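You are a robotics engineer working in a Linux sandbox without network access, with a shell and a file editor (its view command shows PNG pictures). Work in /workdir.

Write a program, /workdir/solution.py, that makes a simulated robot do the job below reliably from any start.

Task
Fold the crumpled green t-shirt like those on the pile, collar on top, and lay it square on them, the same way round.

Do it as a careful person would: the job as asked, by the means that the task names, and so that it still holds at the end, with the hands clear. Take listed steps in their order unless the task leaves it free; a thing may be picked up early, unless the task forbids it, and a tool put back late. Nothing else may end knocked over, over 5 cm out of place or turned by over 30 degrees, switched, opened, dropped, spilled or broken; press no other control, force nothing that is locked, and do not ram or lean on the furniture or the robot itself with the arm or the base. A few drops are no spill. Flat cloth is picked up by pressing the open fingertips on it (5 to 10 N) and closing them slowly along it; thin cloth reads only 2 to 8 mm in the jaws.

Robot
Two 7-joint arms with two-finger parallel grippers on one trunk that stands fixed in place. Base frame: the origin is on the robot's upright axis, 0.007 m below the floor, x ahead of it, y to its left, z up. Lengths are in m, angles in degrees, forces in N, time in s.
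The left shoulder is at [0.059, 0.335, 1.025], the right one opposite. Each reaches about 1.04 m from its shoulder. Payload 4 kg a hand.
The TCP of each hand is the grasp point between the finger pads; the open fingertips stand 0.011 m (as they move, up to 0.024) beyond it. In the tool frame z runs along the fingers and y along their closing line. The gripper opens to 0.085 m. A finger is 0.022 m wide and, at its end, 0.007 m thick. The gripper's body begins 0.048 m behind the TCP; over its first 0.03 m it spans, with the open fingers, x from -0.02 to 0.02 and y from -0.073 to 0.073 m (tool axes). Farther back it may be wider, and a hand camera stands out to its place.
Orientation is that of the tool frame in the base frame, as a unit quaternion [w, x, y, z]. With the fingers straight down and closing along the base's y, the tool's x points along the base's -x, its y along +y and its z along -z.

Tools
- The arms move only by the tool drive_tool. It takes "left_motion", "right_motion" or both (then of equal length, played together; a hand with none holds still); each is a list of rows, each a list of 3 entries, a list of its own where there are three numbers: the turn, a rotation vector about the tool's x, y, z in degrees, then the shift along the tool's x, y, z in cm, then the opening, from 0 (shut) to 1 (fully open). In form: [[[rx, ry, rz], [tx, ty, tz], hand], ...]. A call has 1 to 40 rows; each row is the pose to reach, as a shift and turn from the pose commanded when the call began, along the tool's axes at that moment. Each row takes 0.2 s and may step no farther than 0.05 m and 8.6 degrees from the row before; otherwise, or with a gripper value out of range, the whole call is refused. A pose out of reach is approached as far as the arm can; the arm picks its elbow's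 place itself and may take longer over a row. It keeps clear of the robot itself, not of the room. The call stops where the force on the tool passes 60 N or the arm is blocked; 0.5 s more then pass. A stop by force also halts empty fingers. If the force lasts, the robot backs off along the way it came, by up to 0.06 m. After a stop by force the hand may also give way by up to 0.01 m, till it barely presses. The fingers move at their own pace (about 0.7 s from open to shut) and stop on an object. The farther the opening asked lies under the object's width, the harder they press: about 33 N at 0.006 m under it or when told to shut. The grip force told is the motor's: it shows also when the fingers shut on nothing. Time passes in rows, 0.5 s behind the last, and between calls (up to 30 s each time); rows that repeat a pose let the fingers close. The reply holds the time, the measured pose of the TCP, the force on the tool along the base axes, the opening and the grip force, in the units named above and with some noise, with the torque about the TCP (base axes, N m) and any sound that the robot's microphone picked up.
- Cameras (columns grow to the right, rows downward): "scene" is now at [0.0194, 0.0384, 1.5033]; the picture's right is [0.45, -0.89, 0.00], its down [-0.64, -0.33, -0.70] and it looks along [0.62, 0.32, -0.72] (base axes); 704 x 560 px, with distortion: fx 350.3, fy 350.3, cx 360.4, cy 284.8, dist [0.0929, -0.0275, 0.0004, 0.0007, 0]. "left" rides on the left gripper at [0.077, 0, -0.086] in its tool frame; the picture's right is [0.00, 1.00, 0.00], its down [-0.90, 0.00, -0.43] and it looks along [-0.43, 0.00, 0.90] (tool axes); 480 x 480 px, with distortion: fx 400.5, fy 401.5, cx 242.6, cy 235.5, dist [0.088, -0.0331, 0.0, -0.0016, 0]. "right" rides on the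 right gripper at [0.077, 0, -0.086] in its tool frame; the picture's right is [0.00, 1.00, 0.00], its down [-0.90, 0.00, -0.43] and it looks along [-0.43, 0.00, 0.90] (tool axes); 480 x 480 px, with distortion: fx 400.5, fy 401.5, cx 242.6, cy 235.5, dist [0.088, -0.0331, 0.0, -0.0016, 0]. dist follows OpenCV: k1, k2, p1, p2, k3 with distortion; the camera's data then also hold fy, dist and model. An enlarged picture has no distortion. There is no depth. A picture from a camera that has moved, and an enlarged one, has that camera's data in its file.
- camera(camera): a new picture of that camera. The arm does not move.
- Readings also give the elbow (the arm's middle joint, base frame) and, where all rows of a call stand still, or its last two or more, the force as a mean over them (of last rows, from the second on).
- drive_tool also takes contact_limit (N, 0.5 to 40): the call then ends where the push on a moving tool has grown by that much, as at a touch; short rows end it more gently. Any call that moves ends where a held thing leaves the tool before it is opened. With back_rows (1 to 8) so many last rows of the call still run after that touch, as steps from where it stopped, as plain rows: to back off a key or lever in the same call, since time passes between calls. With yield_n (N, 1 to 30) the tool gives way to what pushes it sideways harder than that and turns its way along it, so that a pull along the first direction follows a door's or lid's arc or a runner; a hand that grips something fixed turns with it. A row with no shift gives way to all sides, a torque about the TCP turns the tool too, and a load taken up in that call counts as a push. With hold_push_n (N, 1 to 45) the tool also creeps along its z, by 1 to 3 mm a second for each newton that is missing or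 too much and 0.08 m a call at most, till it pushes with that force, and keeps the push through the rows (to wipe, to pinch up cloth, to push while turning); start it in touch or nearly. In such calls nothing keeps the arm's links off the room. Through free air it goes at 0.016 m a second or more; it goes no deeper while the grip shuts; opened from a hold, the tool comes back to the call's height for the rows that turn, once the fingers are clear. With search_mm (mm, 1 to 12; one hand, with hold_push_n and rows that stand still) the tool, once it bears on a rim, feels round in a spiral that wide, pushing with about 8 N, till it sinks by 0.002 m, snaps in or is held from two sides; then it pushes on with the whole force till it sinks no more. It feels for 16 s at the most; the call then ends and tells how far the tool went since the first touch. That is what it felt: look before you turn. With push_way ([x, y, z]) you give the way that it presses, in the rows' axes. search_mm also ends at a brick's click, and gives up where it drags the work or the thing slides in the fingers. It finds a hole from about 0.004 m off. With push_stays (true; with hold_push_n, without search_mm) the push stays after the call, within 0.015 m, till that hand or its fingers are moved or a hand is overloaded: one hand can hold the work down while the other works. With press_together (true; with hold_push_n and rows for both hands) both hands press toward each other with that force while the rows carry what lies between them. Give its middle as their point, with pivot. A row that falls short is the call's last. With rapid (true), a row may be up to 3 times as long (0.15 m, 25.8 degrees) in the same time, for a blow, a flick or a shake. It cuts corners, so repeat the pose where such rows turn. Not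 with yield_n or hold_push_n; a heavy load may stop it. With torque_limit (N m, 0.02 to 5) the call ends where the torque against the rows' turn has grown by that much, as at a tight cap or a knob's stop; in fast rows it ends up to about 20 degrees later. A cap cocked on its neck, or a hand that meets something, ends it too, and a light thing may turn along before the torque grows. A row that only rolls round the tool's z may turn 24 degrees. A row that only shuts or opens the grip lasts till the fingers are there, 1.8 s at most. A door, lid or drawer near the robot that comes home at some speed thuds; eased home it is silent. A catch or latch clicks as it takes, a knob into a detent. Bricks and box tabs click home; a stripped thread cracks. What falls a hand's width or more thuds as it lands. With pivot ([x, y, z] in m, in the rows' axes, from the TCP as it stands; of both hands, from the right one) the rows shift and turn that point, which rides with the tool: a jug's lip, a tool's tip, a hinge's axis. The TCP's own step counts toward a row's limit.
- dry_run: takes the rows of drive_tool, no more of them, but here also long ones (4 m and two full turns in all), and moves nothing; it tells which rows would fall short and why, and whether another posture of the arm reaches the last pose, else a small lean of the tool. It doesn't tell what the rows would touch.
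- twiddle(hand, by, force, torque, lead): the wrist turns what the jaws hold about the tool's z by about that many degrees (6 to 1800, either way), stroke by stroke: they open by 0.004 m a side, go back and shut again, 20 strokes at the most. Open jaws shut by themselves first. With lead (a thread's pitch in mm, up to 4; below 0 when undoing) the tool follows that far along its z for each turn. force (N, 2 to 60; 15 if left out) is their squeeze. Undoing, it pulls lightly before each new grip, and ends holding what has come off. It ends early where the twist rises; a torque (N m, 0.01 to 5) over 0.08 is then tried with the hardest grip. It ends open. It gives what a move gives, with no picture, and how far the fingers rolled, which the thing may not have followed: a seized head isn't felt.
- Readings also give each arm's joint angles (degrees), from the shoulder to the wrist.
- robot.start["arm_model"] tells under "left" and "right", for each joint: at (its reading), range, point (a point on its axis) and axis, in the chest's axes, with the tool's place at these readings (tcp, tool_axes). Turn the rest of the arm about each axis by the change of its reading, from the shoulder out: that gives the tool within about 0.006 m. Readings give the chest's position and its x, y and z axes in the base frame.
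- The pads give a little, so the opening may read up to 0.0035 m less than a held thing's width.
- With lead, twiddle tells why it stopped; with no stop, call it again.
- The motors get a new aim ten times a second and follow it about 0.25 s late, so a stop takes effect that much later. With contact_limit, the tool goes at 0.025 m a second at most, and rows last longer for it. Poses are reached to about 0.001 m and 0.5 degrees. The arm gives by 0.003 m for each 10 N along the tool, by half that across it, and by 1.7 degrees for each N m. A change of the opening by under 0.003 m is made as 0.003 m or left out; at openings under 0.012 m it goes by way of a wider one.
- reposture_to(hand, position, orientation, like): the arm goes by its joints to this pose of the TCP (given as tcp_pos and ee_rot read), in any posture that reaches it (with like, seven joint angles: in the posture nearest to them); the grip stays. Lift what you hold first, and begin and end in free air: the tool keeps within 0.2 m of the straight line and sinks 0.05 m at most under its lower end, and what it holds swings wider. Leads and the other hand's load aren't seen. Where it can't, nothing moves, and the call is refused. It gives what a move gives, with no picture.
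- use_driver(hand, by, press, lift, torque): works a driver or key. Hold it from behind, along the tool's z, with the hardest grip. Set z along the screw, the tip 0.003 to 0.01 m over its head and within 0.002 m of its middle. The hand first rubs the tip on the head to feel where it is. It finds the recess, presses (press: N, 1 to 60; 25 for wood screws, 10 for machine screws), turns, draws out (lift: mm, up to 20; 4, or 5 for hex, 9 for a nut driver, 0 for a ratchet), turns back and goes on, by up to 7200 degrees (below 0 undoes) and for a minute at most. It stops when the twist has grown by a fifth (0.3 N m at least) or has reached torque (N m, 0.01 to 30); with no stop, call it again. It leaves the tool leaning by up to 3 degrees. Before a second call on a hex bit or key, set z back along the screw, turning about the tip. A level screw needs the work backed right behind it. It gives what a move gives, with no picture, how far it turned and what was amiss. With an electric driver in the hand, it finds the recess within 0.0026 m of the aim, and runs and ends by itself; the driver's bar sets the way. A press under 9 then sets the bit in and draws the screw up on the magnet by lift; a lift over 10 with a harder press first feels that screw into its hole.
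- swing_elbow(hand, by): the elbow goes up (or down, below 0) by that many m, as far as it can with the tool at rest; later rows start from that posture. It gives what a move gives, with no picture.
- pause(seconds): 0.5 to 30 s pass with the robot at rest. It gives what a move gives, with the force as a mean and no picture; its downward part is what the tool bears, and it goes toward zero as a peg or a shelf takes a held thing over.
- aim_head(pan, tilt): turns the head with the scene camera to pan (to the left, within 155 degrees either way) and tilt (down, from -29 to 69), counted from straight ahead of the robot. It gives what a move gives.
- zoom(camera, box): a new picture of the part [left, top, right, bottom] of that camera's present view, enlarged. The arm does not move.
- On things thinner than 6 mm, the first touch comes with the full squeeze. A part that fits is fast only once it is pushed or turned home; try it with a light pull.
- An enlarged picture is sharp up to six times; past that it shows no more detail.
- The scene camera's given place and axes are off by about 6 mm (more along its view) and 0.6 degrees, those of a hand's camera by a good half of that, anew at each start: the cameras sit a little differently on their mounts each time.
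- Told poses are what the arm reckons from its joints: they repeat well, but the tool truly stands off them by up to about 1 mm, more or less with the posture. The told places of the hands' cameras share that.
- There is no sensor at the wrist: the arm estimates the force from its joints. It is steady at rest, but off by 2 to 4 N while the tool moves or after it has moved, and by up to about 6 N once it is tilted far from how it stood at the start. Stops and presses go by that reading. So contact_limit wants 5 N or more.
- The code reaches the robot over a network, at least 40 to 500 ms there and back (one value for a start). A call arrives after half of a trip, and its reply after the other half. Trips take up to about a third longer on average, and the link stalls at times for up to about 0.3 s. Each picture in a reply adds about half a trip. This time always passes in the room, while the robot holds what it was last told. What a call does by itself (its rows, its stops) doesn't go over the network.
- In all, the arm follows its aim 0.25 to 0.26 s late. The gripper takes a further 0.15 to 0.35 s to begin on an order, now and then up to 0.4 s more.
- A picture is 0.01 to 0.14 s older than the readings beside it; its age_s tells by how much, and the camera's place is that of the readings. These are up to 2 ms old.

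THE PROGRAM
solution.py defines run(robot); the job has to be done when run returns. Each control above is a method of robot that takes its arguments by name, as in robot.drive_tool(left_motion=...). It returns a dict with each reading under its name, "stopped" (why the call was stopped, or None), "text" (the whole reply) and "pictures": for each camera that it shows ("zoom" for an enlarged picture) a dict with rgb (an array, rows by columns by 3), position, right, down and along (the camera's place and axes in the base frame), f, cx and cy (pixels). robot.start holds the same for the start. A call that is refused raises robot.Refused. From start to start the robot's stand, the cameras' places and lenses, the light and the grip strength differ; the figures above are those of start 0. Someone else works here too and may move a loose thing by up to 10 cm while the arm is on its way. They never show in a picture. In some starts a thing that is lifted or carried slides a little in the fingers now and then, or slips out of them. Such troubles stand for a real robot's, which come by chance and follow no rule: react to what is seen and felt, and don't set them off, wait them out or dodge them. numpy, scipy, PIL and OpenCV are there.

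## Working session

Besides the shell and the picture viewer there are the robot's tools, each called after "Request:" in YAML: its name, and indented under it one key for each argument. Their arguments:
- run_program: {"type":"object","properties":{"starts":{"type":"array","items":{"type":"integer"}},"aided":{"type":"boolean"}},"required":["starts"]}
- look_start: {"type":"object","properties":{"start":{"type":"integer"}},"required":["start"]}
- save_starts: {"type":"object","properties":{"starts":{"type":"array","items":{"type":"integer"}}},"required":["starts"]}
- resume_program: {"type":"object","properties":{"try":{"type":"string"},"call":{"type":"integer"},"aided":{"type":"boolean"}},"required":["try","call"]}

Start 0 reads:
clock: 0.0
left_tcp_pos: [0.4721, 0.5858, 1.0513]
left_ee_rot: [0.0, 0.001, 1.0, 0.0]
left_wrist_force: [0.0, 0.0, 0.0]
left_moment: [0.0, 0.0, 0.0]
left_width: 0.0853
left_gripper_force: 0.0
left_joint angles: [-12.3, 25.9, 32.0, 75.1, -13.5, 82.7, -136.5]
left_elbow: [0.2409, 0.3762, 1.4022]
right_tcp_pos: [0.374, 0.0364, 1.0215]
right_ee_rot: [0.0, 0.0, 1.0, 0.0]
right_wrist_force: [0.0, 0.0, 0.0]
right_moment: [0.0, 0.0, 0.0]
right_width: 0.0853
right_gripper_force: 0.0
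right_joint angles: [49.4, 25.0, 0.3, 78.9, -0.1, 76.2, 130.9]
right_elbow: [0.1798, -0.1991, 1.4059]
chest position: [-0.0001, -0.0, 1.0248]
chest axes: [[1.0, 0.0, 0.0], [0.0, 1.0, 0.0], [0.0, 0.0, 1.0]]
head pan, tilt: [27.0, 45.9]
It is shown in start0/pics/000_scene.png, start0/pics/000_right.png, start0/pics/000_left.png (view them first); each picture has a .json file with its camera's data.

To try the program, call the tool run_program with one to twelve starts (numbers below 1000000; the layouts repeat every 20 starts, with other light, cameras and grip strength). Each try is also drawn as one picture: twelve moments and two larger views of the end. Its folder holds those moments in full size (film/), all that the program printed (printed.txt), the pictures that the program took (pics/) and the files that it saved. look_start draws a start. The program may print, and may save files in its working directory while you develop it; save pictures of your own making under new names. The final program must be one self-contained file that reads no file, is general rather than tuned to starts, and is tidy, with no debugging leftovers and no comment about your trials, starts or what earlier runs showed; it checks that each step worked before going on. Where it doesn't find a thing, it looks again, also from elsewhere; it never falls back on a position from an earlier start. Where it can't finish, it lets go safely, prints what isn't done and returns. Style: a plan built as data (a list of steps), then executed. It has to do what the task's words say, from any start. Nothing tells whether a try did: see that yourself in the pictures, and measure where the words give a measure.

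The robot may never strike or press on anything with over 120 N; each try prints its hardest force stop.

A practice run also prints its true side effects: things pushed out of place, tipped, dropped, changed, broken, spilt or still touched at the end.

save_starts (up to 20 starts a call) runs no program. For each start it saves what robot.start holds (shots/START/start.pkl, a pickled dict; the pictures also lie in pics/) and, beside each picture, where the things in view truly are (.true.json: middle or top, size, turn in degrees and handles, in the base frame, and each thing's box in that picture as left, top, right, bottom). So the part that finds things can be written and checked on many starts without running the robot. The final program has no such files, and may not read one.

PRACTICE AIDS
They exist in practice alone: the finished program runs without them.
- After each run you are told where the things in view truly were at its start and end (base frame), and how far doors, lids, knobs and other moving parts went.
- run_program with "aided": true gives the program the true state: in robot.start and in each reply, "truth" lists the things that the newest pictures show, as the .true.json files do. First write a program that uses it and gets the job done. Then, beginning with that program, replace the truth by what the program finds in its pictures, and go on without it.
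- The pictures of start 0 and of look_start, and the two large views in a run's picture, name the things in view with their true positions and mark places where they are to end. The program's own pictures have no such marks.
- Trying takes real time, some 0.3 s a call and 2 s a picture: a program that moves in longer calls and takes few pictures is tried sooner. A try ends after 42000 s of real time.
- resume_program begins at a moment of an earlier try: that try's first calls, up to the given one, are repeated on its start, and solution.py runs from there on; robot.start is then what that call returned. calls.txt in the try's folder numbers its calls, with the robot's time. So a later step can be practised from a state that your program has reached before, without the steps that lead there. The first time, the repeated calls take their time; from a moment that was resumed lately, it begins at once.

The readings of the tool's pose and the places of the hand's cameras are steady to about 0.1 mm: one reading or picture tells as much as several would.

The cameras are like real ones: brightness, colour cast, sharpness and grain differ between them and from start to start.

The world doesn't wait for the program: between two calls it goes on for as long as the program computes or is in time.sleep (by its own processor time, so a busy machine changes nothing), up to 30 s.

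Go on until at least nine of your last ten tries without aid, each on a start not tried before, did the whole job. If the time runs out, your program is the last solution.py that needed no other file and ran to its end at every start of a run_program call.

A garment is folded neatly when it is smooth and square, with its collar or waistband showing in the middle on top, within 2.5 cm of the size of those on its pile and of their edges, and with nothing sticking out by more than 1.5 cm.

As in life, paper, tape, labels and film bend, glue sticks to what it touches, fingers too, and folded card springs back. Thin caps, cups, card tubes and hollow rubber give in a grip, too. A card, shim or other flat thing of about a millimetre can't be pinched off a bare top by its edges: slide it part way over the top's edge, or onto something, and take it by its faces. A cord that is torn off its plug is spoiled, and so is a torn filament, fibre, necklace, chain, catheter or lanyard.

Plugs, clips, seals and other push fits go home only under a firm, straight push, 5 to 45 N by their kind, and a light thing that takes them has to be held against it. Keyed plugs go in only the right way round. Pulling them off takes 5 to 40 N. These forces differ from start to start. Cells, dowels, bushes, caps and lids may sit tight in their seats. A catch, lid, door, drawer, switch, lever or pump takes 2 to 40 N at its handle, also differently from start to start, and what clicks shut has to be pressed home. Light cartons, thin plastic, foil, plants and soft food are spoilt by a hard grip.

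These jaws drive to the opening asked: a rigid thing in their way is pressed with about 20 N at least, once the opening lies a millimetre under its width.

```bash
cd /workdir; ls -laR . | head -50; cat start0/pics/*.json; nproc; free -g; python3 -V; pip list 2>/dev/null
```

```text
.:
total 16
drwxr-xr-x  4 agent agent 4096 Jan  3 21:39 .
drwxr-xr-x 22 root  root  4096 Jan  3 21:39 ..
drwxr-xr-x  2 agent agent 4096 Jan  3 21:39 pics
drwxr-xr-x  3 agent agent 4096 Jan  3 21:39 start0

./pics:
total 8
drwxr-xr-x 2 agent agent 4096 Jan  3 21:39 .
drwxr-xr-x 4 agent agent 4096 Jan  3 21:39 ..

./start0:
total 12
drwxr-xr-x 3 agent agent 4096 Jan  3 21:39 .
drwxr-xr-x 4 agent agent 4096 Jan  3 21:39 ..
drwxr-xr-x 2 agent agent 4096 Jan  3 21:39 pics

./start0/pics:
total 1084
drwxr-xr-x 2 agent agent   4096 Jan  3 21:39 .
drwxr-xr-x 3 agent agent   4096 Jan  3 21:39 ..
-rw-r--r-- 1 agent agent    267 Jan  1  1970 000_left.json
-rw-r--r-- 1 agent agent 233043 Jan  1  1970 000_left.png
-rw-r--r-- 1 agent agent    269 Jan  1  1970 000_right.json
-rw-r--r-- 1 agent agent 362528 Jan  1  1970 000_right.png
-rw-r--r-- 1 agent agent    276 Jan  1  1970 000_scene.json
-rw-r--r-- 1 agent agent 491362 Jan  1  1970 000_scene.png
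{"position": [0.3965, 0.5858, 1.1372], "right": [0.0028, 1.0, 0.0019], "down": [0.903, -0.0034, 0.4298], "along": [0.4298, 0.0006, -0.903], "f": 400.5, "cx": 242.6, "cy": 235.5, "fy": 401.5, "dist": [0.088, -0.0331, 0.0, -0.0016, 0], "model": "radial", "age_s": 0.05}{"position": [0.2979, 0.0372, 1.1077], "right": [0.0016, 1.0, 0.0014], "down": [0.9034, -0.002, 0.4288], "along": [0.4288, 0.0006, -0.9034], "f": 400.5, "cx": 242.6, "cy": 235.5, "fy": 401.5, "dist": [0.088, -0.0331, 0.0, -0.0016, 0], "model": "radial", "age_s": 0.044}{"position": [0.0194, 0.0384, 1.5033], "right": [0.4538, -0.8911, 0.0], "down": [-0.6404, -0.3261, -0.6953], "along": [0.6196, 0.3155, -0.7187], "f": 350.3, "cx": 360.4, "cy": 284.8, "fy": 350.3, "dist": [0.0929, -0.0275, 0.0004, 0.0007, 0], "model": "radial", "age_s": 0.047}2
               total        used        free      shared  buff/cache   available
Mem:               3           0           3           0           0           3
Swap:              0           0           0
Python 3.13.15
```

View /workdir/start0/pics/000_scene.png

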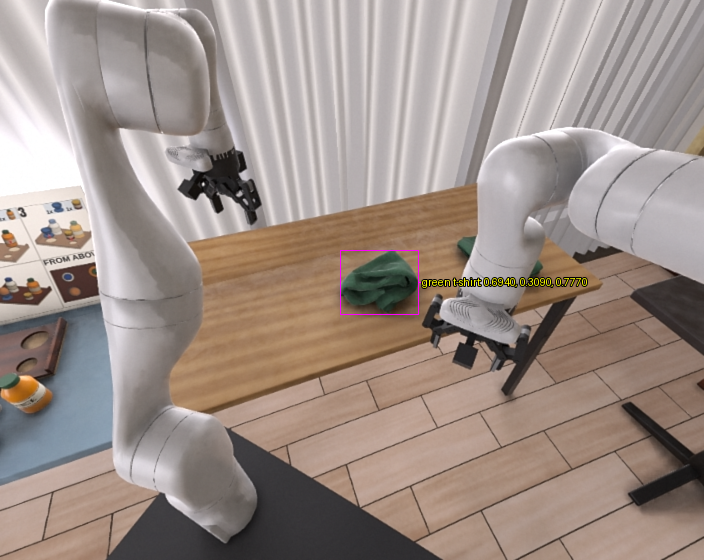

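View /workdir/start0/pics/000_right.png

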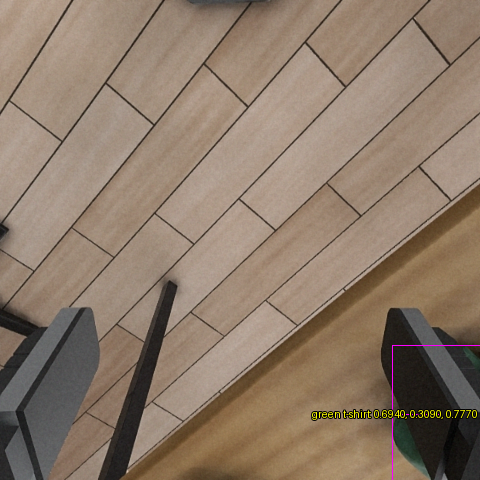

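View /workdir/start0/pics/000_left.png

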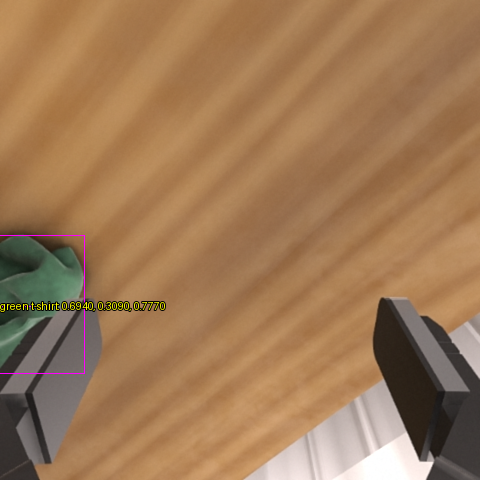

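Request:
save_starts:
  starts: [0,1,2,3,4,5,6,7,8,9,10,11,12,13,14,15,16,17,18,19]

```text
shots/0: start.pkl, pics/000_scene.true.json, pics/000_right.true.json, pics/000_left.true.json
shots/1: start.pkl, pics/000_scene.true.json, pics/000_right.true.json, pics/000_left.true.json
shots/2: start.pkl, pics/000_scene.true.json, pics/000_right.true.json, pics/000_left.true.json
shots/3: start.pkl, pics/000_scene.true.json, pics/000_right.true.json, pics/000_left.true.json
shots/4: start.pkl, pics/000_scene.true.json, pics/000_right.true.json, pics/000_left.true.json
shots/5: start.pkl, pics/000_scene.true.json, pics/000_right.true.json, pics/000_left.true.json
shots/6: start.pkl, pics/000_scene.true.json, pics/000_right.true.json, pics/000_left.true.json
shots/7: start.pkl, pics/000_scene.true.json, pics/000_right.true.json, pics/000_left.true.json
shots/8: start.pkl, pics/000_scene.true.json, pics/000_right.true.json, pics/000_left.true.json
shots/9: start.pkl, pics/000_scene.true.json, pics/000_right.true.json, pics/000_left.true.json
shots/10: start.pkl, pics/000_scene.true.json, pics/000_right.true.json, pics/000_left.true.json
shots/11: start.pkl, pics/000_scene.true.json, pics/000_right.true.json, pics/000_left.true.json
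shots/12: start.pkl, pics/000_scene.true.json, pics/000_right.true.json, pics/000_left.true.json
shots/13: start.pkl, pics/000_scene.true.json, pics/000_right.true.json, pics/000_left.true.json
shots/14: start.pkl, pics/000_scene.true.json, pics/000_right.true.json, pics/000_left.true.json
shots/15: start.pkl, pics/000_scene.true.json, pics/000_right.true.json, pics/000_left.true.json
shots/16: start.pkl, pics/000_scene.true.json, pics/000_right.true.json, pics/000_left.true.json
shots/17: start.pkl, pics/000_scene.true.json, pics/000_right.true.json, pics/000_left.true.json
shots/18: start.pkl, pics/000_scene.true.json, pics/000_right.true.json, pics/000_left.true.json
shots/19: start.pkl, pics/000_scene.true.json, pics/000_right.true.json, pics/000_left.true.json
```

```bash
cd /workdir; for i in 0 1 2 3; do cat shots/$i/pics/000_scene.true.json; echo; done; python3 -c "
import pickle
s=pickle.load(open('shots/0/start.pkl','rb'))
for k,v in s.items():
    if k=='pictures':
        for c,p in v.items(): print(c,{a:(b if a!='rgb' else b.shape) for a,b in p.items()})
    else: print(k,':',v)
"
python3 - <<'E'
from PIL import Image
for j in range(4):
    im=Image.new('RGB',(704*3,560*2))
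    for i in range(5):
        im.paste(Image.open(f'/workdir/shots/{j*5+i}/pics/000_scene.png'),((i%3)*704,(i//3)*560))
    im.save(f'/workdir/pics/m{j}.png')
E
```

```text
{"time_s": 0.0, "things": [{"name": "green t-shirt", "centre": [0.694, 0.309, 0.777], "corners": [[0.622, 0.416, 0.766], [0.601, 0.253, 0.749], [0.711, 0.211, 0.782], [0.792, 0.329, 0.797]], "top_z": 0.826, "own_corners": [[0.662, 0.291, 0.749], [0.626, 0.337, 0.749], [0.641, 0.298, 0.77], [0.717, 0.335, 0.749]], "lies_open": 0.21, "neck": [0.67, 0.377, 0.75], "box": [340, 250, 418, 314]}]}
{"time_s": 0.0, "things": [{"name": "green t-shirt", "centre": [0.694, -0.329, 0.768], "corners": [[0.73, -0.205, 0.757], [0.591, -0.293, 0.74], [0.63, -0.405, 0.774], [0.772, -0.391, 0.788]], "top_z": 0.817, "own_corners": [[0.66, -0.316, 0.74], [0.672, -0.258, 0.74], [0.651, -0.295, 0.762], [0.729, -0.33, 0.74]], "lies_open": 0.21, "neck": [0.73, -0.267, 0.741], "box": [330, 253, 402, 312]}]}
{"time_s": 0.0, "things": [{"name": "green t-shirt", "centre": [0.687, -0.322, 0.76], "corners": [[0.721, -0.197, 0.749], [0.584, -0.287, 0.732], [0.624, -0.398, 0.765], [0.766, -0.383, 0.78]], "top_z": 0.808, "own_corners": [[0.652, -0.309, 0.732], [0.664, -0.251, 0.732], [0.644, -0.288, 0.753], [0.721, -0.322, 0.732]], "lies_open": 0.21, "neck": [0.723, -0.259, 0.733], "box": [302, 290, 370, 347]}]}
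{"time_s": 0.0, "things": [{"name": "green t-shirt", "centre": [0.668, 0.363, 0.776], "corners": [[0.59, 0.466, 0.764], [0.578, 0.302, 0.748], [0.69, 0.266, 0.781], [0.764, 0.388, 0.796]], "top_z": 0.824, "own_corners": [[0.637, 0.343, 0.747], [0.598, 0.387, 0.748], [0.615, 0.349, 0.769], [0.689, 0.39, 0.747]], "lies_open": 0.21, "neck": [0.64, 0.429, 0.748], "box": [385, 223, 453, 276]}]}
stopped : None
text : clock: 0.0
left_tcp_pos: [0.4721, 0.5858, 1.0513]
left_ee_rot: [0.0, 0.001, 1.0, 0.0]
left_wrist_force: [0.0, 0.0, 0.0]
left_moment: [0.0, 0.0, 0.0]
left_width: 0.0853
left_gripper_force: 0.0
left_joint angles: [-12.3, 25.9, 32.0, 75.1, -13.5, 82.7, -136.5]
left_elbow: [0.2409, 0.3762, 1.4022]
right_tcp_pos: [0.374, 0.0364, 1.0215]
right_ee_rot: [0.0, 0.0, 1.0, 0.0]
right_wrist_force: [0.0, 0.0, 0.0]
right_moment: [0.0, 0.0, 0.0]
right_width: 0.0853
right_gripper_force: 0.0
right_joint angles: [49.4, 25.0, 0.3, 78.9, -0.1, 76.2, 130.9]
right_elbow: [0.1798, -0.1991, 1.4059]
chest position: [-0.0001, -0.0, 1.0248]
chest axes: [[1.0, 0.0, 0.0], [0.0, 1.0, 0.0], [0.0, 0.0, 1.0]]
head pan, tilt: [27.0, 45.9]
clock : 0.0
left_tcp_pos : [0.4721, 0.5858, 1.0513]
left_ee_rot : [0.0, 0.001, 1.0, 0.0]
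left_wrist_force : [0.0, 0.0, 0.0]
left_moment : [0.0, 0.0, 0.0]
left_width : 0.0853
left_gripper_force : 0.0
left_joint angles : [-12.3, 25.9, 32.0, 75.1, -13.5, 82.7, -136.5]
left_elbow : [0.2409, 0.3762, 1.4022]
right_tcp_pos : [0.374, 0.0364, 1.0215]
right_ee_rot : [0.0, 0.0, 1.0, 0.0]
right_wrist_force : [0.0, 0.0, 0.0]
right_moment : [0.0, 0.0, 0.0]
right_width : 0.0853
right_gripper_force : 0.0
right_joint angles : [49.4, 25.0, 0.3, 78.9, -0.1, 76.2, 130.9]
right_elbow : [0.1798, -0.1991, 1.4059]
chest position : [-0.0001, -0.0, 1.0248]
chest axes : [[1.0, 0.0, 0.0], [0.0, 1.0, 0.0], [0.0, 0.0, 1.0]]
head pan, tilt : [27.0, 45.9]
scene {'position': array([0.0194, 0.0384, 1.5033]), 'right': array([ 0.4538, -0.8911,  0.    ]), 'down': array([-0.6404, -0.3261, -0.6953]), 'along': array([ 0.6196,  0.3155, -0.7187]), 'f': 350.3, 'cx': 360.4, 'cy': 284.8, 'fy': 350.3, 'dist': array([ 0.0929, -0.0275,  0.0004,  0.0007,  0.    ]), 'model': 'radial', 'age_s': 0.047, 'rgb': (560, 704, 3)}
right {'position': array([0.2979, 0.0372, 1.1077]), 'right': array([0.0016, 1.    , 0.0014]), 'down': array([ 0.9034, -0.002 ,  0.4288]), 'along': array([ 4.288e-01,  6.000e-04, -9.034e-01]), 'f': 400.5, 'cx': 242.6, 'cy': 235.5, 'fy': 401.5, 'dist': array([ 0.088 , -0.0331,  0.    , -0.0016,  0.    ]), 'model': 'radial', 'age_s': 0.044, 'rgb': (480, 480, 3)}
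left {'position': array([0.3965, 0.5858, 1.1372]), 'right': array([0.0028, 1.    , 0.0019]), 'down': array([ 0.903 , -0.0034,  0.4298]), 'along': array([ 4.298e-01,  6.000e-04, -9.030e-01]), 'f': 400.5, 'cx': 242.6, 'cy': 235.5, 'fy': 401.5, 'dist': array([ 0.088 , -0.0331,  0.    , -0.0016,  0.    ]), 'model': 'radial', 'age_s': 0.05, 'rgb': (480, 480, 3)}
arm_model : {'left': {'at': [-12.34, 25.89, 32.02, 75.05, -13.51, 82.74, -136.49], 'range': [[-175.0, 175.0], [-126.0, 126.0], [-175.0, 175.0], [2.0, 145.0], [-175.0, 175.0], [-117.0, 117.0], [-175.0, 175.0]], 'point': [[0.06, 0.33, -0.1284], [0.0589, 0.3353, 0.0], [0.1472, 0.3611, 0.1893], [0.2411, 0.3761, 0.377], [0.3954, 0.5136, 0.3494], [0.4719, 0.5857, 0.336], [0.4721, 0.5857, 0.1686]], 'axis': [[0.0, 0.0, -1.0], [-0.2136, 0.9769, 0.0], [0.4266, 0.0933, 0.8996], [-0.6471, 0.7263, 0.2316], [0.7205, 0.682, -0.1257], [-0.6875, 0.7262, -0.0001], [0.0005, 0.0003, -1.0]], 'slides': [False, False, False, False, False, False, False], 'tcp': [0.4721, 0.5857, 0.0265], 'tool_axes': [[-1.0, 0.0014, -0.0005], [0.0014, 1.0, 0.0003], [0.0005, 0.0003, -1.0]]}, 'right': {'at': [49.39, 24.97, 0.25, 78.87, -0.13, 76.2, 130.88], 'range': [[-175.0, 175.0], [-126.0, 126.0], [-175.0, 175.0], [2.0, 145.0], [-175.0, 175.0], [-117.0, 117.0], [-175.0, 175.0]], 'point': [[0.06, -0.33, -0.1284], [0.0641, -0.3335, 0.0], [0.1267, -0.2702, 0.1907], [0.1797, -0.1986, 0.3814], [0.3073, -0.0414, 0.3315], [0.3745, 0.0365, 0.3062], [0.3742, 0.0365, 0.1388]], 'axis': [[0.0, 0.0, 1.0], [-0.7591, 0.6509, 0.0], [-0.2748, -0.3205, -0.9065], [-0.7565, 0.654, -0.0019], [-0.6353, -0.7343, 0.2392], [-0.7562, 0.6544, 0.0004], [0.0008, 0.0003, 1.0]], 'slides': [False, False, False, False, False, False, False], 'tcp': [0.3741, 0.0365, -0.0033], 'tool_axes': [[-1.0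, -0.0001, 0.0008], [-0.0001, 1.0, -0.0003], [-0.0008, -0.0003, -1.0]]}}
```

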